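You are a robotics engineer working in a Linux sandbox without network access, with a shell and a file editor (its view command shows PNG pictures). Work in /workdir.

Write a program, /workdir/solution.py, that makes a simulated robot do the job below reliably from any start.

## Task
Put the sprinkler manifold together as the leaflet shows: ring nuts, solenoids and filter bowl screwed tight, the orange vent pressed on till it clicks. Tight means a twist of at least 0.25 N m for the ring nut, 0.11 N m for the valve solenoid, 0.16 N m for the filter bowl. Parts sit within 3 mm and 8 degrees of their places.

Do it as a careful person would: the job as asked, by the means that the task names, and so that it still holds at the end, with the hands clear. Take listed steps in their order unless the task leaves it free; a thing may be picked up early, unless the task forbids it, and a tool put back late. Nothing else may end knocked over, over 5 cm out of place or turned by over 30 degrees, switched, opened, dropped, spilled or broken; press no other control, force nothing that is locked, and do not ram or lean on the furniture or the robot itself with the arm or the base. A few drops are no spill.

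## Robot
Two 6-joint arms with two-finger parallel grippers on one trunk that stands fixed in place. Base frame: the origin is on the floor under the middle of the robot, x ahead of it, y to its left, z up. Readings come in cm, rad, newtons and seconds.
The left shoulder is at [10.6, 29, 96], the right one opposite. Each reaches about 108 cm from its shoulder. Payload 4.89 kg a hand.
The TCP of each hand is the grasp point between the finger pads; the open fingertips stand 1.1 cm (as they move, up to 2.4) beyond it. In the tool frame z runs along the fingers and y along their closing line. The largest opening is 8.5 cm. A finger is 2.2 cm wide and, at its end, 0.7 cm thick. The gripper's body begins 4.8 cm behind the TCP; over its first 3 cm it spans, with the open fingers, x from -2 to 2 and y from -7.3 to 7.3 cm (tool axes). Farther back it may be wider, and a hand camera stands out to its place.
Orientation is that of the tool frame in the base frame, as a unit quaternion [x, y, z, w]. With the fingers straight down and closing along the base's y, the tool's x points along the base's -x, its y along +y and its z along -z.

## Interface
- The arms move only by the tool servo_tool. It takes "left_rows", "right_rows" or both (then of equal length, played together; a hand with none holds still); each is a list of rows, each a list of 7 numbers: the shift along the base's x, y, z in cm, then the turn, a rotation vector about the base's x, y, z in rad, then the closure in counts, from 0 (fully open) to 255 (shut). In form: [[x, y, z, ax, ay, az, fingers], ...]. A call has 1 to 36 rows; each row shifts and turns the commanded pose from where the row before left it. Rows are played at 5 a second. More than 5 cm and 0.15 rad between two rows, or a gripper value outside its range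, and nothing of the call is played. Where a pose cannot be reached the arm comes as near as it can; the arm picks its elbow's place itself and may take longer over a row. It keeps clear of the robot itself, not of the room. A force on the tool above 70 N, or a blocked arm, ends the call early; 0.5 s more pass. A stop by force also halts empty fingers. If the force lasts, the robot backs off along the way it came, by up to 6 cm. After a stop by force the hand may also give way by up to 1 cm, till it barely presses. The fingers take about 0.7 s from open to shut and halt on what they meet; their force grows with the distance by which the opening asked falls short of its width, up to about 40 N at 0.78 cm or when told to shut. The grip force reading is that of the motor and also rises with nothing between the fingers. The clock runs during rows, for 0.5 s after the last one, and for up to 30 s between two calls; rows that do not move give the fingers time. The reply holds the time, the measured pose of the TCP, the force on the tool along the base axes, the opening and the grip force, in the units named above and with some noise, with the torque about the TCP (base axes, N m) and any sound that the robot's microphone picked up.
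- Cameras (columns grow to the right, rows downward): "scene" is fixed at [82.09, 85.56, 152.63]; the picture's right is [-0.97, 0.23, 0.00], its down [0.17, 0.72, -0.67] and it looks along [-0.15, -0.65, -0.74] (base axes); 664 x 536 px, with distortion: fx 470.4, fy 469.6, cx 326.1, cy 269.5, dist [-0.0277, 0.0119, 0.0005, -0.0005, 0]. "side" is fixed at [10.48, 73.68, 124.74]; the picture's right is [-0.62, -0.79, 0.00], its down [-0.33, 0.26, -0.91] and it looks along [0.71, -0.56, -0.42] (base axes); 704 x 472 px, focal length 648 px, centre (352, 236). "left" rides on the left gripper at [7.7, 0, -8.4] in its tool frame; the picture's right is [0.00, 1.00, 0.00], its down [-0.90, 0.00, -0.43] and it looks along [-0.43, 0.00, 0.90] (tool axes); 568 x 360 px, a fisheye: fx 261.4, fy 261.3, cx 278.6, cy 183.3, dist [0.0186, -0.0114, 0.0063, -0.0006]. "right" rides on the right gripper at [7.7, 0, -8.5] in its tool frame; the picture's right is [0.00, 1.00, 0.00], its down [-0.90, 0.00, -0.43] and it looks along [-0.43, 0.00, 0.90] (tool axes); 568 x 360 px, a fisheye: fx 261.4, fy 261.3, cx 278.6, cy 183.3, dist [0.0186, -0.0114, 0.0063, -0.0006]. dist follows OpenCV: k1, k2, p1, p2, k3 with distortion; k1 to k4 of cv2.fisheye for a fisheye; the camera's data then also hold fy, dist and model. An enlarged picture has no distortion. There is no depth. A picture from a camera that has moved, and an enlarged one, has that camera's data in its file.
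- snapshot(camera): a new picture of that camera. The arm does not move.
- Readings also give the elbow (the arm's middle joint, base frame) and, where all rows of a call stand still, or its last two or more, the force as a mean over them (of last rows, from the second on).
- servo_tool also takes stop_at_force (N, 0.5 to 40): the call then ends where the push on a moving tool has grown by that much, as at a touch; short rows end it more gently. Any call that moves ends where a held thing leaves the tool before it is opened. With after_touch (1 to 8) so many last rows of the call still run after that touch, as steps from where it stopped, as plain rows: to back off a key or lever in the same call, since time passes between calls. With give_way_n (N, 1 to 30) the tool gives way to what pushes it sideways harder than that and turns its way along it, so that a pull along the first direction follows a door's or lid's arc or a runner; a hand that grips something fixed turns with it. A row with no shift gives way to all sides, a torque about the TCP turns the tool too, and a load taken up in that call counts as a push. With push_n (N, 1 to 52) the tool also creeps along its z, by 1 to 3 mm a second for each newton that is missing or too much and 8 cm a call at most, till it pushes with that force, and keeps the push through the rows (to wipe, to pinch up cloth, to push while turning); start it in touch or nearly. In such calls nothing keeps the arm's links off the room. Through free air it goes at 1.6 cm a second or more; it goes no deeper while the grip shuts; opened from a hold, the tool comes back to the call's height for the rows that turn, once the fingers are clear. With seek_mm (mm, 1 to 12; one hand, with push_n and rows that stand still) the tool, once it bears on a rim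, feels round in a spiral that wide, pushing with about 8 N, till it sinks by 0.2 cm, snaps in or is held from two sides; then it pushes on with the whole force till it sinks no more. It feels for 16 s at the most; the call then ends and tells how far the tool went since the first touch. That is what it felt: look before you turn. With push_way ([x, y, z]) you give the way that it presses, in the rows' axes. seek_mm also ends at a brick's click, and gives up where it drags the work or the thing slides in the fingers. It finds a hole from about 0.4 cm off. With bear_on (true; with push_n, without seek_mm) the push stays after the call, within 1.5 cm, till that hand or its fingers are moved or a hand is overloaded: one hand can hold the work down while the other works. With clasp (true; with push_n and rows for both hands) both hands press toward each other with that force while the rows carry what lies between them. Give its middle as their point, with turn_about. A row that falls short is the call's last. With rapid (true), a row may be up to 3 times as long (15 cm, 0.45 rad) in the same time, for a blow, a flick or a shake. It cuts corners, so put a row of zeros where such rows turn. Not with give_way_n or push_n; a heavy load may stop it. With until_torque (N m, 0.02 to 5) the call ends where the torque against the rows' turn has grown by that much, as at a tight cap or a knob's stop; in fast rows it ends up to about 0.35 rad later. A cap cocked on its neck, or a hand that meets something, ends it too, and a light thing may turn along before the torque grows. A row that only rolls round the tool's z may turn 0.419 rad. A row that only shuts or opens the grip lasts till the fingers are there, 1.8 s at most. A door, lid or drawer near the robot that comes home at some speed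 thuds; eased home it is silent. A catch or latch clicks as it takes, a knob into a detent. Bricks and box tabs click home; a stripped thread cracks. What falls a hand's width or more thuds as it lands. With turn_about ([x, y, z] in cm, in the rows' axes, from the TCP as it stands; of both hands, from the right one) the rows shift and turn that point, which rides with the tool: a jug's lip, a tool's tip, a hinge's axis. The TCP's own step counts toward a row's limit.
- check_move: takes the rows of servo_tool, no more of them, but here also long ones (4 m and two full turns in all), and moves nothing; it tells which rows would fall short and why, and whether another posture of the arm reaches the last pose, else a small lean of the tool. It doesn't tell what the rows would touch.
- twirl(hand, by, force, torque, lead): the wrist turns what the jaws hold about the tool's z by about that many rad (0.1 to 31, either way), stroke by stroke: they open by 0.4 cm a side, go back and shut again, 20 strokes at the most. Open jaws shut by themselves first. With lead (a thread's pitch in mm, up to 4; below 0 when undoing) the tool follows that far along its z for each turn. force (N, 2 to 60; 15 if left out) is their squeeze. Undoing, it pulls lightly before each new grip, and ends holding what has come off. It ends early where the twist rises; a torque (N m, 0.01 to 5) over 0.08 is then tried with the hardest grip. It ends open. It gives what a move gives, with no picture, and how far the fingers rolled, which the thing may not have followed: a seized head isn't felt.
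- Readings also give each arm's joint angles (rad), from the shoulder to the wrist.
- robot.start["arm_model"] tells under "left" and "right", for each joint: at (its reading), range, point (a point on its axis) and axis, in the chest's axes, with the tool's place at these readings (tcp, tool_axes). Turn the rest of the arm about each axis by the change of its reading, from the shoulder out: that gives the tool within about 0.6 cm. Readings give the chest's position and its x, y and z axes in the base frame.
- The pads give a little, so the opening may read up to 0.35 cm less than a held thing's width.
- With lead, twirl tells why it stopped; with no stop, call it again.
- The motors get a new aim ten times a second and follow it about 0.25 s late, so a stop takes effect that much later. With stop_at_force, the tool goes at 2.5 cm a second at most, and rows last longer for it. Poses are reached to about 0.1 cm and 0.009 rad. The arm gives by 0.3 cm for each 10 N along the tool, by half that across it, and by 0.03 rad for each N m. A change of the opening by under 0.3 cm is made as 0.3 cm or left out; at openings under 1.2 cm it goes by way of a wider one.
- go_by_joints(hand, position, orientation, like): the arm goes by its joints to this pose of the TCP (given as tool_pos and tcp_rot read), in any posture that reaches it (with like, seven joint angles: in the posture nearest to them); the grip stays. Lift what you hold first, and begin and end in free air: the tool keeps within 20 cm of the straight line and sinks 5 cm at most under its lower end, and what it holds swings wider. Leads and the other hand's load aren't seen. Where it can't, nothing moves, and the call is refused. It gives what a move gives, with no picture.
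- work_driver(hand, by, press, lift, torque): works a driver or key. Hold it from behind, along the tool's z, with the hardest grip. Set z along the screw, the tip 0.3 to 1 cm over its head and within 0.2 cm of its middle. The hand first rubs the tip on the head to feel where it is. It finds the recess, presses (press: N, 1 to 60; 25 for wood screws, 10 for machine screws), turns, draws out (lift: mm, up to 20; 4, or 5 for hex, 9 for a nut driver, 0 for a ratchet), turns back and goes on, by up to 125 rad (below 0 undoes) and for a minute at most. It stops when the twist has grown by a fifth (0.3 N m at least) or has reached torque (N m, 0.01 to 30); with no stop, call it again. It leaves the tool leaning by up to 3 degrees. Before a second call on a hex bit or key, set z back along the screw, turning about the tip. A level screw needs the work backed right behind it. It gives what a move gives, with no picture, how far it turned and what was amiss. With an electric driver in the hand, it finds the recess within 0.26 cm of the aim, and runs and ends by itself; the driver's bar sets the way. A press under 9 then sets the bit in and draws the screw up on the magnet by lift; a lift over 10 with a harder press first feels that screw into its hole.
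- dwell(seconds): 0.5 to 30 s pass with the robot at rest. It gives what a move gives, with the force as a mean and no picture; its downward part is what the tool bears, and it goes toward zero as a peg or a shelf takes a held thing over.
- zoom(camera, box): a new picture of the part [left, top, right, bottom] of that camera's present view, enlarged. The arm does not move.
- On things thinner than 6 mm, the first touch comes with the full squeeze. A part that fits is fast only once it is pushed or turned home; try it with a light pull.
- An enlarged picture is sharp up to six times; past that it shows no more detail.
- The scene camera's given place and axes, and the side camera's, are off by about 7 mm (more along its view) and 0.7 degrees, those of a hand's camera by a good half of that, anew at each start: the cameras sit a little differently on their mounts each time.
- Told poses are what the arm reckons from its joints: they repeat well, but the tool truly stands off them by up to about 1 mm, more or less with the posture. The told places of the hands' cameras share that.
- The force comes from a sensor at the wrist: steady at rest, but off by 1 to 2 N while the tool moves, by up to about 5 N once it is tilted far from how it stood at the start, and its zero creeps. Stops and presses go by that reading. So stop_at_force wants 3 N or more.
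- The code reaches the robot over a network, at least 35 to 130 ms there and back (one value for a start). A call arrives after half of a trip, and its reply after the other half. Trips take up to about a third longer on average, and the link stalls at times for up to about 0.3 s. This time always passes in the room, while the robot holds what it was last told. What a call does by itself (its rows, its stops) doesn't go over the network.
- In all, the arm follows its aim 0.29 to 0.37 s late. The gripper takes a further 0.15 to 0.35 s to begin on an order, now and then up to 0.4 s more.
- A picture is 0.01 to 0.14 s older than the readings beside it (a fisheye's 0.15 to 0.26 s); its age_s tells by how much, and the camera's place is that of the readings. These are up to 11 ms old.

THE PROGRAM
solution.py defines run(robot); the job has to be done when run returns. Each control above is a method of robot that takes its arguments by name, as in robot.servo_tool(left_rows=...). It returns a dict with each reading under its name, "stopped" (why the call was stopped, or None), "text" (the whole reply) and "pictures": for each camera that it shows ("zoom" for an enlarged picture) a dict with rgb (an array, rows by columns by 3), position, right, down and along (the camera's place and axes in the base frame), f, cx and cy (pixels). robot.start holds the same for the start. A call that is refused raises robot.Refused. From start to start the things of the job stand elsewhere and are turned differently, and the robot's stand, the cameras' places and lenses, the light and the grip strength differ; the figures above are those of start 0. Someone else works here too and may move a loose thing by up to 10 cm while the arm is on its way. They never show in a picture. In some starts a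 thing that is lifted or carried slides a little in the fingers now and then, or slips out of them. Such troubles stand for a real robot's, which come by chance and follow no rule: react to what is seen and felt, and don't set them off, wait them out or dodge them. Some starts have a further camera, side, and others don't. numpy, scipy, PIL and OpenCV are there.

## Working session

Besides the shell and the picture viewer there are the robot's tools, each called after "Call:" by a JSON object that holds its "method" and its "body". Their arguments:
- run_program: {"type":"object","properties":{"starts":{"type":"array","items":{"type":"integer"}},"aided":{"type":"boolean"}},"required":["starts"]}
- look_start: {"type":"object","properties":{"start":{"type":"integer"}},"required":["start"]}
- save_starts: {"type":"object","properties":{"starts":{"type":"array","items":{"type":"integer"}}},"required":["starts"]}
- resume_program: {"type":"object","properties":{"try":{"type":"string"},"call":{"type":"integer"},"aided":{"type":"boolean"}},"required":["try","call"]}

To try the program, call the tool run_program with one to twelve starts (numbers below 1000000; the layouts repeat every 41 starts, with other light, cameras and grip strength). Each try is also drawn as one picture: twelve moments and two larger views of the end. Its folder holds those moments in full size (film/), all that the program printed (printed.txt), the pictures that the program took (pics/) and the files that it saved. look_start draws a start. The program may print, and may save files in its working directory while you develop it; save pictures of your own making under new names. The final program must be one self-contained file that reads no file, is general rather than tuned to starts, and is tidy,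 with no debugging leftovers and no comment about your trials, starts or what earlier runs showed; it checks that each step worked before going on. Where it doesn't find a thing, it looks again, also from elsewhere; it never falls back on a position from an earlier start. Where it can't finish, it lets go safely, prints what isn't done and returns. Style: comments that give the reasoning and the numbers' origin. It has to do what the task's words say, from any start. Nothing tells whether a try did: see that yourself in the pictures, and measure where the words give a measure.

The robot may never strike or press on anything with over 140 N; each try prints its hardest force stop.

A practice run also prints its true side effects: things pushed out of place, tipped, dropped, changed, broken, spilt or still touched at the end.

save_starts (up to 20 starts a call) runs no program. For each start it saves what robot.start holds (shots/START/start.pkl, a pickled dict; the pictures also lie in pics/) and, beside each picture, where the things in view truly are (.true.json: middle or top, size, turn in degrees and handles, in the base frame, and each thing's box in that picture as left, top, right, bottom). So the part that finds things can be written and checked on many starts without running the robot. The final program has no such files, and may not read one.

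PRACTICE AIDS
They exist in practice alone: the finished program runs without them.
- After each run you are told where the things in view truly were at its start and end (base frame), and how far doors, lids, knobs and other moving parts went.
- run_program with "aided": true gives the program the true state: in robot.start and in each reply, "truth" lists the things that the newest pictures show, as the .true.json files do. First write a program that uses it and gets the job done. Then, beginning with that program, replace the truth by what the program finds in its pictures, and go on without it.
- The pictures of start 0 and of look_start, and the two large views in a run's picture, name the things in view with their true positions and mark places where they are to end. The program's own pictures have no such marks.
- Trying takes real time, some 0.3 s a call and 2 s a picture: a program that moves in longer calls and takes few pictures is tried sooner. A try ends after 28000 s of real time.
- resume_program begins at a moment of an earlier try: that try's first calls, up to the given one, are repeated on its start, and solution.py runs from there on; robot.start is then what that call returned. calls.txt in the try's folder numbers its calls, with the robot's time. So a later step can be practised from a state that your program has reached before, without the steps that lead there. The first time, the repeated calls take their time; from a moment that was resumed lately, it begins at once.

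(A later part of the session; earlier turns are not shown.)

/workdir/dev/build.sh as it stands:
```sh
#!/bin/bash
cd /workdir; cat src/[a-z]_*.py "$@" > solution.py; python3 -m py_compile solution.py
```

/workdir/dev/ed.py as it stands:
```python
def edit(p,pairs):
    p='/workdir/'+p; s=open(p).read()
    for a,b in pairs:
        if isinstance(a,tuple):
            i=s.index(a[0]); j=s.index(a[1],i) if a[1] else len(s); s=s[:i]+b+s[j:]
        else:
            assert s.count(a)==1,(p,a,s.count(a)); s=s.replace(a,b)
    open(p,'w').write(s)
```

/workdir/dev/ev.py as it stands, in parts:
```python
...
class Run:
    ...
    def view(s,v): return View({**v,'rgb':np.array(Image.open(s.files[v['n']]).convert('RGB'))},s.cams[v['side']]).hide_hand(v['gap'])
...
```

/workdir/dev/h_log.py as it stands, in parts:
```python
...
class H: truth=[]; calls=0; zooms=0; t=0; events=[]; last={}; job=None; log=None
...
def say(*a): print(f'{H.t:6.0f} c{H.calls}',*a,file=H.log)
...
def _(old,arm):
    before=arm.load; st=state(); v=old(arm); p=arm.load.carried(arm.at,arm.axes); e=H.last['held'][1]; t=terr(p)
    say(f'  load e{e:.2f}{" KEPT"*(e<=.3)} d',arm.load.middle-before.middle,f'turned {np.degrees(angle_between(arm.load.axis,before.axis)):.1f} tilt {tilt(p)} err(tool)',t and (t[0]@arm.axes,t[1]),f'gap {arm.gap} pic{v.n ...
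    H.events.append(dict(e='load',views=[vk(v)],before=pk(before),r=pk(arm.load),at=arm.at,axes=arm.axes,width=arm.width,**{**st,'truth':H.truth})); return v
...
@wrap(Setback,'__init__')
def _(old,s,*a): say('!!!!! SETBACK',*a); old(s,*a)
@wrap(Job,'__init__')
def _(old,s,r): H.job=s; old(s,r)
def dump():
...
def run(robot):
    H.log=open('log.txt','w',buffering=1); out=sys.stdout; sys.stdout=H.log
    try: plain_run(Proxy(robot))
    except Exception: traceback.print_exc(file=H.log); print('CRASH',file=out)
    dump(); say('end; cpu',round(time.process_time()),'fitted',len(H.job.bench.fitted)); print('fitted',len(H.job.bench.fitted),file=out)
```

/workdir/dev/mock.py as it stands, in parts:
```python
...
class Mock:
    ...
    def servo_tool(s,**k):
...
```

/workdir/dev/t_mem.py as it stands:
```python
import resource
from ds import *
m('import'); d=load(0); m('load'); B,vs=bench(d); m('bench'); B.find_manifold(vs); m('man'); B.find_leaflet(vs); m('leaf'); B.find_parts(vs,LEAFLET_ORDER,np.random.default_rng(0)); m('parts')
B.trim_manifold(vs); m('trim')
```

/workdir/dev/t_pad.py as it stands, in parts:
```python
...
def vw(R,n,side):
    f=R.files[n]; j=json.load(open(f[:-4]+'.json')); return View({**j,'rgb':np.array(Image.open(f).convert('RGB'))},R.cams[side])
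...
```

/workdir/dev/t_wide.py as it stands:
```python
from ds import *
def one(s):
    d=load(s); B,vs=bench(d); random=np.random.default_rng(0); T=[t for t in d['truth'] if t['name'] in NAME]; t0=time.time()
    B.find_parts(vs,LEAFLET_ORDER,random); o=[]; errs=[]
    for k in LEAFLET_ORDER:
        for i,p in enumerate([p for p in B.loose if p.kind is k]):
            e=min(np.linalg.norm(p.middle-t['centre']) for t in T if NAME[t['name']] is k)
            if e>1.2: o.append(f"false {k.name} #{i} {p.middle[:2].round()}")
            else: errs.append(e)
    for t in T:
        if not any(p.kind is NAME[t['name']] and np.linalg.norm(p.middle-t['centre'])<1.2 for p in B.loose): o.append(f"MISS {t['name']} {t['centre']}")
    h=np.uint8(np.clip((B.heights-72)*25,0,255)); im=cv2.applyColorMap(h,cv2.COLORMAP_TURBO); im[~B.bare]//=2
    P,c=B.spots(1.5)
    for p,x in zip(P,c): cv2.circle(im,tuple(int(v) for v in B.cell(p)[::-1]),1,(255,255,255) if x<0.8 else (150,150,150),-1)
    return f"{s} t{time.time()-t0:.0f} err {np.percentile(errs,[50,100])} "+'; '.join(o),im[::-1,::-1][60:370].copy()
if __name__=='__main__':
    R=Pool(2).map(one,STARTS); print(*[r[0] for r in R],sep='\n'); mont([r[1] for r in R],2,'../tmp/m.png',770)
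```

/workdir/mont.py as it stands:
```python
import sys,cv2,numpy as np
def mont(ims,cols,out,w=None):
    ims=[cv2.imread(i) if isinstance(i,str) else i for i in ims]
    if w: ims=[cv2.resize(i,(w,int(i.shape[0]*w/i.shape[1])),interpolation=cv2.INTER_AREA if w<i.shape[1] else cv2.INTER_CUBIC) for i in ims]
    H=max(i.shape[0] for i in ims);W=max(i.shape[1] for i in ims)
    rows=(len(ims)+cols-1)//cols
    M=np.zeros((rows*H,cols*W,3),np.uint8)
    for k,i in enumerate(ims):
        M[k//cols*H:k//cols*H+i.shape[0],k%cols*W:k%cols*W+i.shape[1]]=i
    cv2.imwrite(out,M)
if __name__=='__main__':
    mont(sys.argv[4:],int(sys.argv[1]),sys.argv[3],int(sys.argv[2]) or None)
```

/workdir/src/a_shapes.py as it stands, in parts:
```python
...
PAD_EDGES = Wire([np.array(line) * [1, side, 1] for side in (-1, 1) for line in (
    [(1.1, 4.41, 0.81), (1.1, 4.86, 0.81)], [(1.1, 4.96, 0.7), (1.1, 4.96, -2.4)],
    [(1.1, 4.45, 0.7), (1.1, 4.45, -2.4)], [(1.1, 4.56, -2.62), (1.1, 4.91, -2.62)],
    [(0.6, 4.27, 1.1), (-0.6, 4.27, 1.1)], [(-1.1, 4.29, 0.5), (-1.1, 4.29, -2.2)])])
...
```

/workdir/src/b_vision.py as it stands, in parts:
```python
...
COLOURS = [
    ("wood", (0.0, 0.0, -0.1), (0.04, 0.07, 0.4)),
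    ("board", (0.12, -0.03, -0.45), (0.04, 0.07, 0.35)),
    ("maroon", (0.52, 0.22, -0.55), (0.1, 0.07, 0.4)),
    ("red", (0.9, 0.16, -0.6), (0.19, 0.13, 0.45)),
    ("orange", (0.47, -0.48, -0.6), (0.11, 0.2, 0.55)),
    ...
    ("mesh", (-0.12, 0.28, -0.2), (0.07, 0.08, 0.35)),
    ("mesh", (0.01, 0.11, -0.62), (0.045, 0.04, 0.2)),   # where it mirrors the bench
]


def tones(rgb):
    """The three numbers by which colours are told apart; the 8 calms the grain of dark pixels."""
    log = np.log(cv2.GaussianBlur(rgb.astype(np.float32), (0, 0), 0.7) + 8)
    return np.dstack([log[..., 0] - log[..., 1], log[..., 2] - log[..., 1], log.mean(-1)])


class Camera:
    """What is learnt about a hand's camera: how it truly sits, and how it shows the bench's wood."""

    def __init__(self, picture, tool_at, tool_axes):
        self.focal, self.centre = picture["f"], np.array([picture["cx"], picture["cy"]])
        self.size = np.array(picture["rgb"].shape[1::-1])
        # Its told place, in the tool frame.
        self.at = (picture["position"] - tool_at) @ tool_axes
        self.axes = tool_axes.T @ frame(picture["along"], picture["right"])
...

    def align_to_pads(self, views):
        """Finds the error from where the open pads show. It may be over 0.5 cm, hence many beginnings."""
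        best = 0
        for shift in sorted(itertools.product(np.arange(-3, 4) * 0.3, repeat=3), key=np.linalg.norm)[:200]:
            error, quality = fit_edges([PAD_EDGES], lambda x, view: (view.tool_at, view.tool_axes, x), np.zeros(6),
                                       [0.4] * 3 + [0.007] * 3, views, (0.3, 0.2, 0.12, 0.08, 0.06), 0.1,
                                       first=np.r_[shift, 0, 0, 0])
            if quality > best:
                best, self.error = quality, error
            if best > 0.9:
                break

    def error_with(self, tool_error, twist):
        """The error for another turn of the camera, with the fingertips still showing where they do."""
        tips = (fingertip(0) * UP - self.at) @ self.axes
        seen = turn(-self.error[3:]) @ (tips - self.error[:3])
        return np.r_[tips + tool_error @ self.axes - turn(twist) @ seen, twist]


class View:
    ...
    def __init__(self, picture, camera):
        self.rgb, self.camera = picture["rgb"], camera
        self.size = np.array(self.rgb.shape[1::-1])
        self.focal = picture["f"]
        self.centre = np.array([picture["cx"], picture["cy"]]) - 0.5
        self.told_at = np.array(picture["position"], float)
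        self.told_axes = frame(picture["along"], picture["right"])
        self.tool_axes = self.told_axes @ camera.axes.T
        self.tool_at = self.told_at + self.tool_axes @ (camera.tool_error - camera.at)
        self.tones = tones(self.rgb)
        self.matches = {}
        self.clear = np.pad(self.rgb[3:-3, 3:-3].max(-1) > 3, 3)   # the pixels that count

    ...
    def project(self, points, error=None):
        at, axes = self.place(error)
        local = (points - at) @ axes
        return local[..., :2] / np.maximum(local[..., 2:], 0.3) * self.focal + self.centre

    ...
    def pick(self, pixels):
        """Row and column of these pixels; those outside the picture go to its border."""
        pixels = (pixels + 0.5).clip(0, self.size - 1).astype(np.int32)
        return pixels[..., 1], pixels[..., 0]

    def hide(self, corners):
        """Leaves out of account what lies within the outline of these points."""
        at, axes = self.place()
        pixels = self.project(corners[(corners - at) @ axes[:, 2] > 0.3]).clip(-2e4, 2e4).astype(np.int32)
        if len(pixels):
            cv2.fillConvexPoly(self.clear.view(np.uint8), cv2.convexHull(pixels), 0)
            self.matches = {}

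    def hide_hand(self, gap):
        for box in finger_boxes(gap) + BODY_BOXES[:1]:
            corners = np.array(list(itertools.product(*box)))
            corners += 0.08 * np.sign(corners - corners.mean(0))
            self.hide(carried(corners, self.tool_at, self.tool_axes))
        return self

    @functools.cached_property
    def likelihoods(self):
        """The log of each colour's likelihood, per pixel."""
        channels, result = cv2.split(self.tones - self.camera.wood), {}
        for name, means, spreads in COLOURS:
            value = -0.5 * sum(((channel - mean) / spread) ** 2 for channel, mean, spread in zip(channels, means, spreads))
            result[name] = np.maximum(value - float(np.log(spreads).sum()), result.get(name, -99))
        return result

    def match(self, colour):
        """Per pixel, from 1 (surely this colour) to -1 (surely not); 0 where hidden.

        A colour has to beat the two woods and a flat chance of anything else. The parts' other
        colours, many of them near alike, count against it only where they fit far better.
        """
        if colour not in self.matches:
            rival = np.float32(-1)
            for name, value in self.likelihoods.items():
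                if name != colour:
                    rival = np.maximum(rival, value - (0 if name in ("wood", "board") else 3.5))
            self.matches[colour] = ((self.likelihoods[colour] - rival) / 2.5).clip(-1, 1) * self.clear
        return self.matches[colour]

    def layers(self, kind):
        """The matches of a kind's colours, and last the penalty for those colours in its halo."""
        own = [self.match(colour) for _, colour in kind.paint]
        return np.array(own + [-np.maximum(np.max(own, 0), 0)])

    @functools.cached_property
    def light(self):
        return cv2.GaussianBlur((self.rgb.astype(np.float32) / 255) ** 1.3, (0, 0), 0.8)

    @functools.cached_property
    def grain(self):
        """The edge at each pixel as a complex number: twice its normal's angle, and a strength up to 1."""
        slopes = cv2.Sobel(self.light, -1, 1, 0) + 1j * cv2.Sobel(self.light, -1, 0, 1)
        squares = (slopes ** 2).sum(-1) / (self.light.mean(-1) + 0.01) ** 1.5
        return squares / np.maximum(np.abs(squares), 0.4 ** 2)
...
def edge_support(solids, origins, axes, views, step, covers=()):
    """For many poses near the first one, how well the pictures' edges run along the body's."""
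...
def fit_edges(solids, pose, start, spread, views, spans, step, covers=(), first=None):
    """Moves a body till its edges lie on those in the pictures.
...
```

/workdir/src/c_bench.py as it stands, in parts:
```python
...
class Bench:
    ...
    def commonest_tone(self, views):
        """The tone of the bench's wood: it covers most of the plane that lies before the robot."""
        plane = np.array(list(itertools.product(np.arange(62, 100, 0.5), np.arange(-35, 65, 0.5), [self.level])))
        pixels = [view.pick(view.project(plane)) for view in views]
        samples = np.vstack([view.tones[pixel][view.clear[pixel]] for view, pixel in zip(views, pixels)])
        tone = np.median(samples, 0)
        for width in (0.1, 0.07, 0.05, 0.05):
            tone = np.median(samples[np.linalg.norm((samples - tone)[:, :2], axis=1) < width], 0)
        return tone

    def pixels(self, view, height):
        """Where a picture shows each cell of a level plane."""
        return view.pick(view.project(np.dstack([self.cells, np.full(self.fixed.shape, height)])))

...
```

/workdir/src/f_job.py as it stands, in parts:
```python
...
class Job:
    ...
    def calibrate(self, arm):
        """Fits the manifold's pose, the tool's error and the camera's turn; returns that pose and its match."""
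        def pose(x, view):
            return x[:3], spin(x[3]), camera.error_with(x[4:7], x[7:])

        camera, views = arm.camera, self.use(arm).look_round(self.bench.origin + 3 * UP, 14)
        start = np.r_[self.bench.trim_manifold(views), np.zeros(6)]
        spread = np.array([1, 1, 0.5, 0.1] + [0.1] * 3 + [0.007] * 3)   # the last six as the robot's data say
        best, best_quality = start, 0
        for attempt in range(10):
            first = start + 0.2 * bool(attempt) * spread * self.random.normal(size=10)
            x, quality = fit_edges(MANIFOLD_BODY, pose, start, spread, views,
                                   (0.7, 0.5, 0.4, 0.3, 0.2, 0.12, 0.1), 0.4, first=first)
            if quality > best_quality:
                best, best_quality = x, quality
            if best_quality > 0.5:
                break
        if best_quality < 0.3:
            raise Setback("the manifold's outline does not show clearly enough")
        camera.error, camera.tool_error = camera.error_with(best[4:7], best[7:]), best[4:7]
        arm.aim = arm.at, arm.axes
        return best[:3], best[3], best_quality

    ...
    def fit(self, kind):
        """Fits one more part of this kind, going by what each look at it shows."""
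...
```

View /workdir/tmp/m.png

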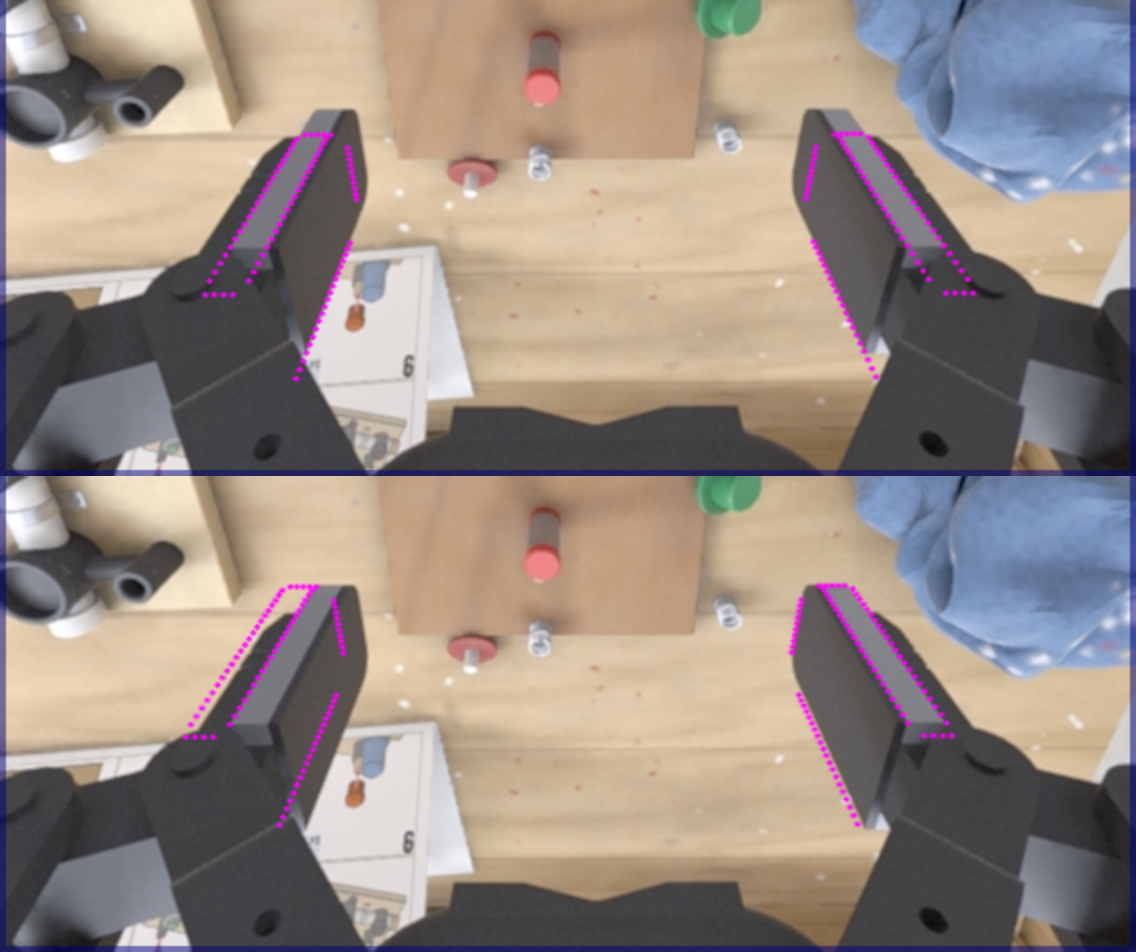

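```bash
cd /workdir; cat > /tmp/e2.py <<'EOF'
import sys; sys.path.insert(0,'/workdir/dev')
from ed import edit
edit('src/b_vision.py',[
(("    def align_to_pads","    def error_with"),'''    def align_to_pads(self, views):
        """Finds the error from where the open pads show: up to 1 cm across the view, and 2.4 along it."""
        across, along = np.arange(-10, 11) * 0.1, np.arange(-16, 17) * 0.15
        shifts = np.array([(0, 0, 0), *itertools.product(across, across, along)])
        support = sum(edge_support([PAD_EDGES], view.tool_at - shifts @ view.told_axes.T,
                                   np.broadcast_to(view.tool_axes, (len(shifts), 3, 3)), [view], 0.15) for view in views)
        fits = []
        for _ in range(8):
            shift = shifts[support.argmax()]
            support[np.linalg.norm(shifts - shift, axis=1) < 0.3] = -np.inf
            fits.append(fit_edges([PAD_EDGES], lambda x, view: (view.tool_at, view.tool_axes, x), np.zeros(6),
                                  [0.3, 0.3, 0.6] + [0.007] * 3, views, (0.2, 0.12, 0.08, 0.06), 0.1,
                                  first=np.r_[shift, 0, 0, 0]))
        self.error = max(fits, key=lambda fit: fit[1])[0]

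'''),
("        self.tones = tones(self.rgb)\n",""),
(("    @functools.cached_property\n    def likelihoods","    def layers"),'''    @functools.cached_property
    def tones(self):
        """The three numbers by which colours are told apart; the 8 calms the grain of dark pixels."""
        red, green, blue = cv2.split(np.log(cv2.GaussianBlur(np.float32(self.rgb), (0, 0), 0.7) + 8))
        return np.array([red - green, blue - green, (red + green + blue) / 3])

    def likelihood(self, colour):
        """The log of a colour's likelihood, per pixel."""
        def of(means, spreads):
            off = (self.tones - np.float32(self.camera.wood + means)[:, None, None]) / np.float32(spreads)[:, None, None]
            return -0.5 * (off * off).sum(0) - float(np.log(spreads).sum())

        return np.max([of(means, spreads) for name, means, spreads in COLOURS if name == colour], 0)

    @functools.cached_property
    def rival(self):
        """A flat chance of anything, or a part's colour where that fits far better: many are near alike."""
        best = np.float32(-1)
        for name in {name for name, _, _ in COLOURS} - WOODS:
            best = np.maximum(best, self.likelihood(name) - 3.5)
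        return best

    def match(self, colour):
        """Per pixel, from 1 (surely this colour) to -1 (surely a wood or a rival); 0 where hidden."""
        if colour not in self.matches:
            rival = np.max([self.rival] + [self.likelihood(name) for name in WOODS - {colour}], 0)
            self.matches[colour] = np.int8((self.likelihood(colour) - rival).clip(-2.5, 2.5) * 50)   # to save memory
        return self.matches[colour] * self.clear / np.float32(125)

'''),
(("def tones(rgb):","class Camera"),""),
("""    ("mesh", (0.01, 0.11, -0.62), (0.045, 0.04, 0.2)),   # where it mirrors the bench
]
""","""    ("mesh", (0.01, 0.11, -0.62), (0.045, 0.04, 0.2)),   # where it mirrors the bench
]
WOODS = {"wood", "board"}
"""),
("""cv2.convexHull(pixels), 0)
            self.matches = {}
""","""cv2.convexHull(pixels), 0)
"""),
])
edit('src/c_bench.py',[("view.tones[pixel][view.clear[pixel]] for view, pixel in zip(views, pixels)])","view.tones[:, *pixel].T[view.clear[pixel]] for view, pixel in zip(views, pixels)])")])
edit('src/f_job.py',[("        camera.error, camera.tool_error = camera.error_with(best[4:7], best[7:]), best[4:7]\n",
"""        camera.error = camera.error_with(best[4:7], best[7:])
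        camera.tool_error = best[4:7].clip(-0.16, 0.16)   # it is about 1 mm; more would be the pictures' error
""")])
edit('dev/h_log.py',[('{" KEPT"*(e<=.3)}','{" KEPT"*bool(e<=.3)}'),("say('end; cpu',round(time.process_time()),","import resource,os; say('end; cpu',round(time.process_time()),'MB',resource.getrusage(0).ru_maxrss//1024,os.environ.get('OMP_NUM_THREADS'),cv2.getNumThreads(),")])
EOF
python3 /tmp/e2.py; grep -n "tones\|likelihoods" src/*.py; cd dev; OMP_NUM_THREADS=1 python3 t_mem.py; cat > t_pad2.py <<'EOF'
from t_pad import *
def one(s):
    R=Run(16,s); o=[]
    for side,ns in(('right',range(3)),('left',range(3,7))):
        c=R.cams[side]; e0=c.error_with(-c.tool_error,np.zeros(3)); c.tool_error=np.zeros(3); c.error=np.zeros(6)
        vs=[vw(R,n,side) for n in ns]; t=time.time(); c.align_to_pads(vs); t=time.time()-t
        q=fit_edges([PAD_EDGES], lambda x, view: (view.tool_at, view.tool_axes, x), c.error,[.01]*3+[.001]*3,vs,(.06,),.1)[1]
        o.append(f'{(c.error_with(np.zeros(3),np.zeros(3))-e0)[:3]*10} q{q:.2f} t{t:.1f}')
    return s,o
if __name__=='__main__':
    for r in Pool(2).map(one,[43,46,50,52,53,59,65,67]): print(r)
EOF
OMP_NUM_THREADS=1 python3 t_pad2.py
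```

```text
src/b_vision.py:112:    def tones(self):
src/b_vision.py:120:            off = (self.tones - np.float32(self.camera.wood + means)[:, None, None]) / np.float32(spreads)[:, None, None]
src/c_bench.py:91:        samples = np.vstack([view.tones[:, *pixel].T[view.clear[pixel]] for view, pixel in zip(views, pixels)])
import 88 88 0
load 143 140 0
bench 246 228 2
man 257 231 3
leaf 257 222 4
parts 310 298 22
trim 320 301 23
(43, ['[-0.   -0.01 -0.01] q0.99 t0.6', '[0.   0.03 0.03] q1.00 t0.8'])
(46, ['[ 0.    0.01 -0.01] q0.99 t0.6', '[0.   0.02 0.01] q1.00 t0.8'])
(50, ['[-0.    0.01  0.  ] q0.98 t0.6', '[-0.   -0.02  0.  ] q0.99 t0.8'])
(52, ['[ 0.01 -0.02  0.  ] q1.00 t0.7', '[-0. -0. -0.] q1.00 t0.9'])
(53, ['[ 0.   -0.   -0.01] q1.00 t0.6', '[0.01 0.02 0.03] q1.00 t0.9'])
(59, ['[-0.    0.01  0.01] q0.99 t0.7', '[ 0.03  3.38 -7.14] q0.99 t0.9'])
(65, ['[-0.   -0.01 -0.04] q0.98 t0.7', '[ 0.01 -0.01  0.01] q1.00 t0.9'])
(67, ['[0.   0.02 0.01] q1.00 t0.7', '[ 0.   -0.01 -0.  ] q1.00 t0.9'])
```

```bash
cd /workdir; cat > /tmp/e3.py <<'EOF'
import sys; sys.path.insert(0,'/workdir/dev')
from ed import edit
edit('src/c_bench.py',[("""        pixels = [view.pick(view.project(plane)) for view in views]
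        samples = np.vstack([view.tones[:, *pixel].T[view.clear[pixel]] for view, pixel in zip(views, pixels)])
""","""        samples = []
        for view in views:
            rows, columns = view.pick(view.project(plane))
            samples.append(view.tones[:, rows, columns].T[view.clear[rows, columns]])
        samples = np.vstack(samples)
""")])
edit('dev/h_log.py',[("def _(old,s,*a): say('!!!!! SETBACK',*a); old(s,*a)","""def _(old,s,*a):
    say('!!!!! SETBACK',*a); old(s,*a); H.sb=getattr(H,'sb',0)+1
    if H.job.setbacks>=7 or H.sb>25: raise RuntimeError('harness: too many setbacks')""")])
EOF
python3 /tmp/e3.py; dev/build.sh dev/h_log.py; cd dev; OMP_NUM_THREADS=1 timeout 300 python3 t_wide.py | cut -c1-150
```

```text
0 t21 err [0.14 0.55] 
1 t21 err [0.36 0.55] 
3 t22 err [0.29 0.42] 
4 t19 err [0.29 0.54] 
7 t20 err [0.21 0.3 ] 
8 t22 err [0.11 0.2 ] 
11 t21 err [0.13 0.5 ] 
15 t19 err [0.17 0.3 ] 
18 t16 err [0.12 0.26] 
22 t18 err [0.21 0.35] 
24 t18 err [0.2 0.3] 
26 t17 err [0.24 0.75] 
```

Call:
{"method": "run_program", "body": {"starts": [41,59,52], "aided": true}}

```text
start 41: the program ran to its end; ended at 1647 s after 741 calls; force stops 0; side effects: none; picture: runs/017_start41/film.png
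truly, at the start (base frame, cm): sprinkler manifold middle [76.1, 17.8, 77.5], turned -91.0 degrees; valve diaphragm middle [79.9, 38.9, 76.2], turned 171.0 degrees; bonnet spring middle [78.1, 59.8, 74.8], turned 179.0 degrees; valve bonnet middle [69.9, 53.5, 76.2], turned 17.0 degrees; valve diaphragm middle [94.7, 41.5, 76.2], turned -52.0 degrees; bonnet spring middle [97.0, 46.5, 75.1], turned -147.0 degrees; valve bonnet middle [83.6, 51.7, 76.6], turned 16.0 degrees; filter screen middle [87.4, 57.4, 78.1], turned -55.0 degrees; ring nut middle [76.0, -11.0, 76.1], turned 27.0 degrees; valve solenoid middle [87.2, -11.6, 76.5], turned 1.0 degrees; ring nut middle [76.5, -20.8, 76.1], turned 82.0 degrees; valve solenoid middle [85.2, -0.6, 76.5], turned 85.0 degrees; filter bowl middle [91.0, -16.2, 78.5], turned -89.0 degrees; air vent middle [93.7, -8.4, 76.8], turned 97.0 degrees; parts board middle [83.0, 46.5, 75.0], turned -90.0 degrees; parts board middle [82.6, -10.8, 75.0], turned -89.0 degrees
truly, at the end (base frame, cm): sprinkler manifold middle [76.1, 17.6, 77.5], turned -93.0 degrees; valve diaphragm middle [73.8, 17.7, 80.1], turned 139.0 degrees; bonnet spring middle [73.3, 8.7, 80.6], turned -93.0 degrees; valve bonnet middle [73.3, 8.8, 80.9], turned -33.0 degrees; valve diaphragm middle [73.3, 8.8, 80.1], turned -84.0 degrees; bonnet spring middle [73.7, 17.8, 80.6], turned -164.0 degrees; valve bonnet middle [73.7, 17.7, 80.9], turned -32.0 degrees; filter screen middle [74.3, 26.7, 81.9], turned -69.0 degrees; ring nut middle [73.7, 17.7, 80.1], turned 28.0 degrees; valve solenoid middle [79.8, 8.4, 81.4], turned 78.0 degrees; ring nut middle [73.2, 8.7, 80.1], turned 81.0 degrees; valve solenoid middle [80.3, 17.4, 81.4], turned -82.0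 degrees; filter bowl middle [74.2, 26.7, 82.4], turned -42.0 degrees; air vent middle [80.8, 26.3, 80.6], turned 23.0 degrees
fitted 13

start 59: the program ran to its end; ended at 1866 s after 868 calls; force stops 0; side effects: none; picture: runs/017_start59/film.png
truly, at the start (base frame, cm): sprinkler manifold middle [78.6, 16.3, 77.5], turned 2.0 degrees; valve diaphragm middle [74.3, 35.8, 76.2], turned -22.0 degrees; bonnet spring middle [92.9, 59.8, 75.1], turned -5.0 degrees; valve bonnet middle [82.1, 58.6, 76.2], turned 138.0 degrees; valve diaphragm middle [96.8, 40.9, 75.6], turned -110.0 degrees; bonnet spring middle [94.3, 46.1, 76.3], turned 9.0 degrees; valve bonnet middle [73.1, 48.7, 76.6], turned -46.0 degrees; filter screen middle [85.2, 46.5, 78.1], turned 83.0 degrees; ring nut middle [80.6, 1.8, 75.8], turned -110.0 degrees; valve solenoid middle [81.9, -13.9, 76.5], turned 175.0 degrees; ring nut middle [77.9, -22.1, 75.9], turned -87.0 degrees; valve solenoid middle [81.1, -26.3, 75.3], turned 49.0 degrees; filter bowl middle [97.7, -14.3, 76.7], turned -26.0 degrees; air vent middle [89.7, -10.9, 76.8], turned 13.0 degrees; parts board middle [83.0, 46.5, 75.0], turned -90.0 degrees; parts board middle [83.6, -10.3, 75.0], turned -91.0 degrees
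truly, at the end (base frame, cm): sprinkler manifold middle [78.4, 16.4, 77.5], turned 2.0 degrees; valve diaphragm middle [78.5, 14.0, 80.1], turned -25.0 degrees; bonnet spring middle [87.5, 14.2, 80.6], turned -111.0 degrees; valve bonnet middle [87.5, 14.3, 80.9], turned 58.0 degrees; valve diaphragm middle [87.5, 14.2, 80.1], turned 121.0 degrees; bonnet spring middle [78.5, 14.0, 80.6], turned -22.0 degrees; valve bonnet middle [78.5, 14.0, 80.9], turned -82.0 degrees; filter screen middle [69.5, 13.7, 81.9], turned 54.0 degrees; ring nut middle [87.5, 14.3, 80.1], turned 156.0 degrees; valve solenoid middle [78.3, 20.6, 81.4], turned 96.0 degrees; ring nut middle [78.5, 14.0, 80.1], turned -10.0 degrees; valve solenoid middle [87.3, 20.9, 81.4], turned -134.0 degrees; filter bowl middle [69.5, 13.7, 82.4], turned 1.0 degrees; air vent middle [69.3, 20.3, 80.6], turned -82.0 degrees
fitted 13

start 52: the program ran to its end; ended at 1854 s after 892 calls; force stops 0; side effects: valves solenoid0 on the floor; picture: runs/017_start52/film.png
truly, at the start (base frame, cm): sprinkler manifold middle [82.4, 19.1, 77.5], turned 162.0 degrees; valve diaphragm middle [72.0, 34.6, 75.8], turned 66.0 degrees; bonnet spring middle [83.9, 46.5, 76.3], turned -127.0 degrees; valve bonnet middle [92.5, 60.3, 75.4], turned -53.0 degrees; valve diaphragm middle [97.2, 44.9, 75.0], turned 55.0 degrees; bonnet spring middle [93.6, 37.9, 76.3], turned 96.0 degrees; valve bonnet middle [94.8, 52.6, 76.6], turned -20.0 degrees; filter screen middle [82.9, 61.3, 75.1], turned 4.0 degrees; ring nut middle [73.1, -1.4, 75.8], turned -138.0 degrees; valve solenoid middle [87.9, -7.2, 76.5], turned 34.0 degrees; ring nut middle [71.5, -16.9, 75.9], turned 145.0 degrees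; valve solenoid middle [84.8, -13.2, 76.5], turned 177.0 degrees; filter bowl middle [92.3, -16.9, 78.5], turned -92.0 degrees; air vent middle [98.2, -8.5, 75.6], turned 118.0 degrees; parts board middle [83.0, 46.5, 75.0], turned -90.0 degrees
truly, at the end (base frame, cm): sprinkler manifold middle [82.2, 19.1, 77.5], turned 162.0 degrees; valve diaphragm middle [82.9, 21.4, 80.1], turned 152.0 degrees; bonnet spring middle [82.8, 21.4, 80.6], turned -170.0 degrees; valve bonnet middle [83.0, 21.4, 80.9], turned -130.0 degrees; valve diaphragm middle [74.4, 24.2, 80.1], turned 55.0 degrees; bonnet spring middle [74.4, 24.1, 80.6], turned 173.0 degrees; valve bonnet middle [74.4, 24.2, 80.9], turned -35.0 degrees; filter screen middle [82.9, 61.3, 75.1], turned 4.0 degrees; ring nut middle [74.4, 24.2, 80.1], turned -130.0 degrees; valve solenoid middle [83.3, -4.6, 1.3], turned -62.0 degrees; ring nut middle [82.9, 21.4, 80.1], turned 167.0 degrees; valve solenoid middle [80.9, 15.1, 81.4], turned 52.0 degrees; filter bowl middle [92.3, -16.9, 78.5], turned -92.0 degrees; air vent middle [98.2, -8.5, 75.6], turned 118.0 degrees; leaflet middle [114.5, 8.5, 87.3], turned -97.0 degrees; parts board middle [84.3, -11.0, 75.0], turned -92.0 degrees
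truly, parts that move: spares carton back bottom flap turns from 90 (shut) to 0 (open) degrees: 0 at the start, 0 to 0 on the way, 0 at the end
CRASH
fitted 9
```

```bash
cd /workdir/runs; tail -1 017_start*/log.txt | cut -c1-200; grep -n "SETBACK\|heard" 017_start41/log.txt 017_start59/log.txt | cut -c1-220; n=$(grep -n "===== solenoid" 017_start52/log.txt | tail -1 | cut -d: -f1); sed -n "$n,\$p" 017_start52/log.txt | grep -v "man q\|File\|\^\|~~" | cut -c1-230 | head -70
```

```text
017_start41/log.txt:220:  1630 c732   ~ servo {'stop_at_force': 26} the force on the tool changed by as much as was asked; the c ['heard: snap'] [80.81 26.36 84.55] F [-0.4  0.6  4.1] Mz 0.01 gap 0.0
017_start59/log.txt:7:   123 c52 !!!!! SETBACK the diaphragm is not where it was
017_start59/log.txt:34:   259 c126 !!!!! SETBACK the part slipped out of the fingers
017_start59/log.txt:206:  1437 c673 !!!!! SETBACK the part slipped out of the fingers
017_start59/log.txt:242:  1735 c800   ~ servo {} the held thing left the tool; the commanded pose is now the  ['heard: thud'] [86.32  5.39 91.03] F [ 0.1 -2.7  1.1] Mz 0.14 gap 0.0
017_start59/log.txt:243:  1735 c800 !!!!! SETBACK the part slipped out of the fingers
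017_start59/log.txt:263:  1848 c859   ~ servo {'stop_at_force': 26} the force on the tool changed by as much as was asked; the c ['heard: snap'] [69.21 20.12 84.58] F [-0.8 -2.2  4.7] Mz 0.09 gap 0.0
  1170 c548 ===== solenoid
  1189 c556 examine solenoid right OK [87.99 -7.16 76.5 ] tilt 90 e0.87 c0.70 err (array([0.09, 0.04, 0.  ]), 90)  pic169
  1189 c556 pick right stage hand tilt 0 held [0.  0.  1.3] lean 180 w4.8
  1195 c559   pre e0.91 c0.72 d [0.08 0.01 0.02] err (array([0.09, 0.04, 0.  ]), 90) gap 5.91 pic172
  1204 c563   load e0.94 d [-0.01 -0.    0.  ] turned 0.0 tilt 90 err(tool) (array([-0.02,  0.05, -0.03]), 90) gap 4.81 pic173
  1204 c563 set_down
  1208 c565   ~ servo {} the held thing left the tool; the commanded pose is now the  [] [77.85 -8.95 85.02] F [-0.7  0.5 -0.9] Mz -0.02 gap 1.96
  1208 c565 !!!!! SETBACK the right arm was stopped: stopped in row 4 (right hand): the held thing left the tool; the commanded pose is now the measured one
solenoid: the right arm was stopped: stopped in row 4 (right hand): the held thing left the tool; the commanded pose is now the measured one
  1208 c565 set_down
  1209 c566   ~ servo {} None ['heard: thud'] [77.86 -8.91 85.31] F [-1.4  0.5 -0.7] Mz -0.03 gap 0.0
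  1209 c566 !!!!! SETBACK the part slipped out of the fingers
solenoid: the part slipped out of the fingers
  1209 c566 search
  1232 c582 parts scr(83,61) bow(93,-17) ven(98,-8)
  1250 c588 examine solenoid left NONE [72.85 18.61 77.75] tilt 27 e0.31 c0.38 err (array([-8.05,  3.51, -3.65]), 0) seat [ 0.46  0.57 -3.65] pic181
  1260 c594 examine solenoid left NONE [91.06 18.64 77.97] tilt 137 e0.38 c0.54 err (array([10.16,  3.54, -3.43]), 0)  pic184
  1260 c594 search
  1288 c610 parts scr(83,62) bow(92,-17) ven(98,-8)
  1306 c616 examine solenoid left NONE [72.68 18.68 78.01] tilt 27 e0.29 c0.37 err (array([-8.22,  3.58, -3.39]), 0) seat [ 0.29  0.64 -3.39] pic194
  1315 c622 examine solenoid left NONE [91.12 18.67 78.25] tilt 141 e0.38 c0.57 err (array([10.22,  3.57, -3.15]), 0)  pic197
  1324 c628 examine solenoid left NONE [90.   12.79 76.48] tilt 140 e0.30 c0.23 err (array([ 9.1 , -2.31, -4.92]), 0)  pic200
  1324 c628 search
  1352 c644 parts scr(83,62) bow(92,-17) ven(98,-8)
  1367 c650 examine solenoid left NONE [72.69 18.55 77.82] tilt 15 e0.28 c0.40 err (array([-8.21,  3.45, -3.58]), 0) seat [ 0.32  0.52 -3.59] pic210
  1377 c656 examine solenoid left NONE [92.31 18.54 76.67] tilt 131 e0.44 c0.59 err (array([11.41,  3.44, -4.73]), 0)  pic213
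  1385 c662 examine solenoid left NONE [90.92 18.73 78.48] tilt 142 e0.40 c0.56 err (array([10.02,  3.63, -2.92]), 0)  pic216
  1385 c662 !!!!! SETBACK no solenoid is to be seen
solenoid: no solenoid is to be seen
  1385 c662 search
  1414 c678 parts scr(83,62) bow(92,-17) ven(98,-8)
  1432 c684 examine solenoid left NONE [72.26 18.11 78.34] tilt 0 e0.36 c0.46 err (array([-8.64,  3.01, -3.06]), 0) seat [-0.12  0.07 -3.06] pic226
  1432 c684 search
  1461 c700 parts scr(83,61) bow(92,-17) ven(98,-8)
  1480 c706 examine solenoid left NONE [72.3  18.3  78.53] tilt 0 e0.32 c0.49 err (array([-8.6 ,  3.2 , -2.87]), 0) seat [-0.07  0.25 -2.92] pic236
  1491 c712 examine solenoid left OK [92.21 18.32 76.71] tilt 129 e0.59 c0.58 err (array([11.31,  3.22, -4.69]), 0)  pic239
  1491 c712 !!!!! SETBACK there is no way to grip the solenoid
solenoid: there is no way to grip the solenoid
  1491 c712 search
  1520 c728 parts scr(83,62) bow(92,-17) ven(98,-8)
  1539 c734 examine solenoid left NONE [72.35 18.1  78.06] tilt 0 e0.33 c0.53 err (array([-8.55,  3.  , -3.34]), 0) seat [-0.06  0.07 -3.34] pic249
  1550 c740 examine solenoid left NONE [92.32 18.44 76.49] tilt 135 e0.42 c0.59 err (array([11.42,  3.34, -4.91]), 0)  pic252
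  1550 c740 search
  1578 c756 parts scr(83,61) bow(92,-17) ven(98,-8)
  1596 c762 examine solenoid left NONE [72.18 18.21 78.53] tilt 0 e0.31 c0.46 err (array([-8.72,  3.11, -2.87]), 0) seat [-0.21  0.17 -2.89] pic262
  1606 c768 examine solenoid left OK [92.22 18.28 76.8 ] tilt 128 e0.56 c0.56 err (array([11.32,  3.18, -4.6 ]), 0)  pic265
  1606 c768 !!!!! SETBACK there is no way to grip the solenoid
solenoid: there is no way to grip the solenoid
  1606 c768 search
  1634 c784 parts scr(83,62) ven(98,-8) bow(93,-17)
  1653 c790 examine solenoid left NONE [72.12 18.91 80.04] tilt 139 e0.28 c0.26 err (array([-8.78,  3.81, -1.36]), 0) seat [-0.26  0.87 -1.38] pic275
  1663 c796 examine solenoid left OK [92.21 18.75 76.87] tilt 130 e0.54 c0.51 err (array([11.31,  3.65, -4.53]), 0)  pic278
  1663 c796 !!!!! SETBACK there is no way to grip the solenoid
solenoid: there is no way to grip the solenoid
  1663 c796 search
  1692 c812 parts scr(83,61) ven(98,-8) bow(92,-17)
  1710 c818 examine solenoid left NONE [72.71 18.95 78.91] tilt 129 e0.29 c0.26 err (array([-8.19,  3.85, -2.49]), 0) seat [ 0.34  0.91 -2.5 ] pic288
  1720 c824 examine solenoid left OK [92.07 18.78 77.04] tilt 128 e0.50 c0.55 err (array([11.17,  3.68, -4.36]), 0)  pic291
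  1720 c824 !!!!! SETBACK there is no way to grip the solenoid
solenoid: there is no way to grip the solenoid
  1720 c824 search
  1748 c840 parts scr(83,62) bow(92,-17) ven(98,-8)
  1767 c846 examine solenoid left NONE [72.61 18.81 78.61] tilt 28 e0.30 c0.31 err (array([-8.29,  3.71, -2.79]), 0) seat [ 0.22  0.76 -2.79] pic301
  1778 c852 examine solenoid left NONE [91.16 19.24 78.17] tilt 141 e0.37 c0.58 err (array([10.26,  4.14, -3.23]), 0)  pic304
  1787 c858 examine solenoid left NONE [90.99 18.67 78.35] tilt 140 e0.38 c0.57 err (array([10.09,  3.57, -3.05]), 0)  pic307
  1796 c864 examine solenoid left NONE [91.1  18.65 78.09] tilt 132 e0.42 c0.54 err (array([10.2 ,  3.55, -3.31]), 0)  pic310
  1796 c864 search
  1824 c880 parts scr(83,61) bow(92,-17) ven(98,-8)
  1843 c886 examine solenoid left NONE [72.36 18.12 78.1 ] tilt 0 e0.35 c0.52 err (array([-8.54,  3.02, -3.3 ]), 0) seat [-0.03  0.08 -3.32] pic320
  1854 c892 examine solenoid left OK [92.33 18.43 76.6 ] tilt 123 e0.63 c0.46 err (array([11.43,  3.33, -4.8 ]), 0)  pic323tail: option used in invalid context -- 1
```

```bash
cd /workdir/runs; for s in 41 59 52; do tail -n 1 017_start$s/log.txt | cut -c1-200; done; sed -n '4,12p;26,44p;200,214p;236,252p' 017_start59/log.txt | grep -v "man q" | cut -c1-200; sed -n '560,570p' 017_start52/calls.txt
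```

```text
  1647 c741 end; cpu 147 MB 353 1 2 fitted 13
  1866 c868 end; cpu 227 MB 351 1 2 fitted 13
  1854 c892 end; cpu 358 MB 352 1 2 fitted 9
    80 c41 ===== diaphragm
   116 c48 examine diaphragm left OK [74.3  35.67 76.25] tilt 0 e0.82 c0.96 err (array([ 0.  , -0.13,  0.05]), 0)  pic19
   116 c48 pick left SEAT hand tilt 0 held [0.   0.   2.09] lean 0 w1.0
   123 c52 !!!!! SETBACK the diaphragm is not where it was
   123 c52   pre e0.05 c-1.00 d [0.   0.01 0.  ] err (array([-4.3 , -7.43,  0.05]), 0) gap 2.16 pic22
diaphragm: the diaphragm is not where it was
   123 c52 search
   151 c70 parts bon(73,49) bon(82,58) dia(79,43) dia(97,41) spr(94,46) ven(90,-11) nut(80,2) spr(93,60) scr(85,46) nut(78,-22) bow(98,-14) sol(82,-14) sol(81,-26)
   234 c112 examine diaphragm left OK [78.78 13.74 80.17] tilt 0 e0.90 c0.79 err (array([-0.02, -0.06,  0.07]), 0) seat [0.03 0.   0.17] pic43
   234 c112 ===== diaphragm
   244 c118 examine diaphragm left OK [96.79 40.77 75.64] tilt 20 e0.87 c0.93 err (array([-0.01, -0.13,  0.04]), 21)  pic46
   244 c118 pick left stage hand tilt 10 held [0.25 0.   2.37] lean -30 w1.0
   249 c121   pre e0.92 c0.91 d [ 0.01 -0.02  0.  ] err (array([-0.01, -0.13,  0.04]), 21) gap 2.08 pic49
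   257 c125   load e0.72 d [-0.03 -0.01 -0.01] turned 0.3 tilt 20 err(tool) (array([-0.05, -0.08, -0.07]), 22) gap 0.84 pic50
   257 c125 set_down
   259 c126   ~ servo {} the held thing left the tool; the commanded pose is now the  [] [96.53 40.85 87.01] F [ 0.5 -0.6  0.6] Mz 0.02 gap 0.0
   259 c126 !!!!! SETBACK the part slipped out of the fingers
diaphragm: the part slipped out of the fingers
   259 c126 search
   286 c143 parts bon(73,49) bon(82,58) spr(94,46) spr(93,60) ven(90,-11) scr(85,46) nut(78,-22) nut(81,2) dia(97,39) bow(98,-14) sol(82,-14) sol(81,-26)
   312 c149 examine diaphragm left NONE [87.44 13.75 78.47] tilt 102 e0.39 c-0.63 err (array([ 8.64, -0.05, -1.63]), 0) seat [-0.29 -0.36 -1.54] pic58
   322 c155 examine diaphragm left OK [97.37 38.46 74.99] tilt 0 e0.73 c0.77 err (array([-0.03, -0.14, -0.01]), 0)  pic61
   322 c155 pick left SEAT hand tilt 0 held [0.   0.   2.09] lean 0 w1.0
   327 c158   pre e0.82 c0.92 d [0.04 0.05 0.03] err (array([-0.03, -0.14, -0.01]), 0) gap 2.08 pic64
   335 c162   load e0.65 d [-0.05 -0.01 -0.02] turned 0.2 tilt 0 err(tool) (array([-0.13, -0.12,  0.08]), 0) gap 0.84 pic65
  1417 c664 examine filter bowl right OK [ 97.67 -14.31  76.77] tilt 109 e0.70 c0.57 err (array([-0.03, -0.01,  0.07]), 109)  pic195
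  1417 c664 pick right stage hand tilt 18 held [-1.89  0.    0.3 ] lean 120 w3.75
  1427 c668   pre e0.95 c0.79 d [-0.05 -0.03  0.02] err (array([-0.03, -0.01,  0.07]), 109) gap 4.88 pic198
  1435 c672   load e0.60 d [ 0.04 -0.06 -0.01] turned 1.0 tilt 110 err(tool) (array([ 0.  , -0.12, -0.15]), 109) gap 3.68 pic199
  1435 c672 set_down
  1437 c673   ~ servo {} the held thing left the tool; the commanded pose is now the  [] [ 99.07 -15.35  88.26] F [ 0.2 -0.1 -0.3] Mz 0.02 gap 0.0
  1437 c673 !!!!! SETBACK the part slipped out of the fingers
filter bowl: the part slipped out of the fingers
  1437 c673 search
  1463 c689 parts ven(90,-11) bow(99,-14)
  1477 c695 examine filter bowl left NONE [69.5  13.64 82.52] tilt 0 e0.22 c-1.00 err (array([-29.4 ,  27.64,   5.22]), 0) seat [-0.06  0.01  0.12] pic207
  1495 c702 examine filter bowl right OK [ 98.85 -14.01  77.46] tilt 0 e0.86 c0.70 err (array([-0.05, -0.01,  0.16]), 0)  pic210
  1495 c702 pick right stage hand tilt 30 held [0.78 0.   2.41] lean -30 w3.75
  1705 c784 examine filter bowl left OK [69.52 13.56 82.39] tilt 0 e0.79 c0.86 err (array([ 0.02, -0.14, -0.01]), 0) seat [ 0.01 -0.01 -0.02] pic227
  1705 c784 ===== air vent
  1717 c790 examine air vent left OK [ 89.67 -10.97  76.81] tilt 0 e0.82 c0.84 err (array([-0.03, -0.07,  0.01]), 0)  pic230
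  1717 c790 pick left SEAT hand tilt 15 held [-0.37  0.    1.83] lean -15 w2.9
  1724 c794   pre e0.93 c0.95 d [0.03 0.   0.06] err (array([-0.03, -0.07,  0.01]), 0) gap 4.04 pic233
  1732 c798   load e0.88 d [-0.07 -0.01 -0.04] turned 0.8 tilt 1 err(tool) (array([-0.04, -0.13,  0.02]), 0) gap 2.92 pic234
  1735 c800   ~ servo {} the held thing left the tool; the commanded pose is now the  ['heard: thud'] [86.32  5.39 91.03] F [ 0.1 -2.7  1.1] Mz 0.14 gap 0.0
  1735 c800 !!!!! SETBACK the part slipped out of the fingers
air vent: the part slipped out of the fingers
  1735 c800 search
  1765 c818 parts ven(89,-1)
  1778 c824 examine air vent left NONE [69.16 20.19 80.9 ] tilt 0 e0.24 c-0.93 err (array([-20.34,  21.49,   4.1 ]), 0) seat [-0.13  0.03  0.33] pic242
  1788 c830 examine air vent left OK [89.45 -1.37 76.84] tilt 0 e0.74 c0.93 err (array([-0.05, -0.07,  0.04]), 0)  pic245
  1788 c830 pick left SEAT hand tilt 15 held [0.18 0.   1.83] lean -15 w2.9
  1794 c833   pre e0.89 c0.98 d [-0.   -0.03  0.02] err (array([-0.05, -0.07,  0.04]), 0) gap 4.0 pic248
560 1199.5 s servo_tool
561 1201.7 s servo_tool
562 1204.3 s servo_tool
563 1204.4 s zoom
564 1205.8 s servo_tool
565 1207.8 s servo_tool
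566 1208.8 s servo_tool
567 1210.9 s servo_tool
568 1213.9 s servo_tool
569 1213.9 s zoom
570 1216.3 s servo_tool
```

```bash
cd /workdir; ls runs/017_start52/film; python3 - <<'EOF'
import cv2,glob,os
from mont import mont
F=sorted(glob.glob('runs/017_start52/pics/*_zoom.png'),key=lambda f:int(os.path.basename(f).split('_')[0]))
mont([cv2.imread(F[i]) for i in (172,173,174,175,176,180)],3,'tmp/m.png',420)
EOF
```

```text
00_0s.png
01_50s.png
02_115s.png
03_166s.png
04_235s.png
05_352s.png
06_556s.png
07_876s.png
08_1189s.png
09_1395s.png
10_1648s.png
11_1854s.png
```

View /workdir/tmp/m.png

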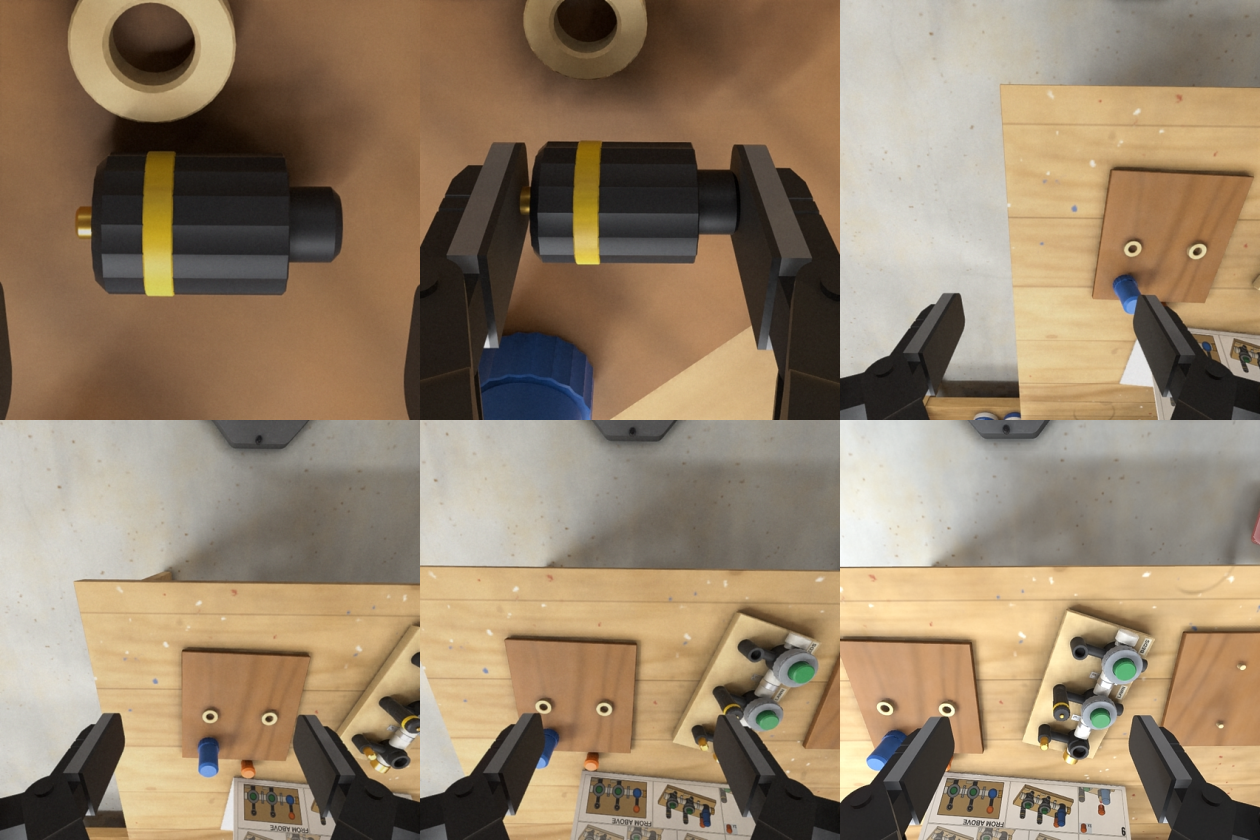

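```bash
cd /workdir; cat > solution.py <<'EOF'
import numpy as np
def show(r,tag):
    T=[(t['centre'],t.get('tilt')) for t in r.get('truth',[]) if 'solenoid' in t['name'] and t['centre'][1]<10]
    print(tag,r['time'],r['right_tool_pos'],r['right_finger_gap'],str(r.get('stopped'))[:60],[l for l in r['text'].split('\n') if 'heard' in l],T)
def run(robot):
    show(robot.start,'start')
    show(robot.snapshot(camera='scene'),'pic')
    r=robot.servo_tool(right_rows=[[-2.9,-0.5,0,0,0,0,255]]*5); show(r,'move')
    for i in range(14): show(robot.snapshot(camera='scene'),'pic')
EOF
```

```text
(no output)
```

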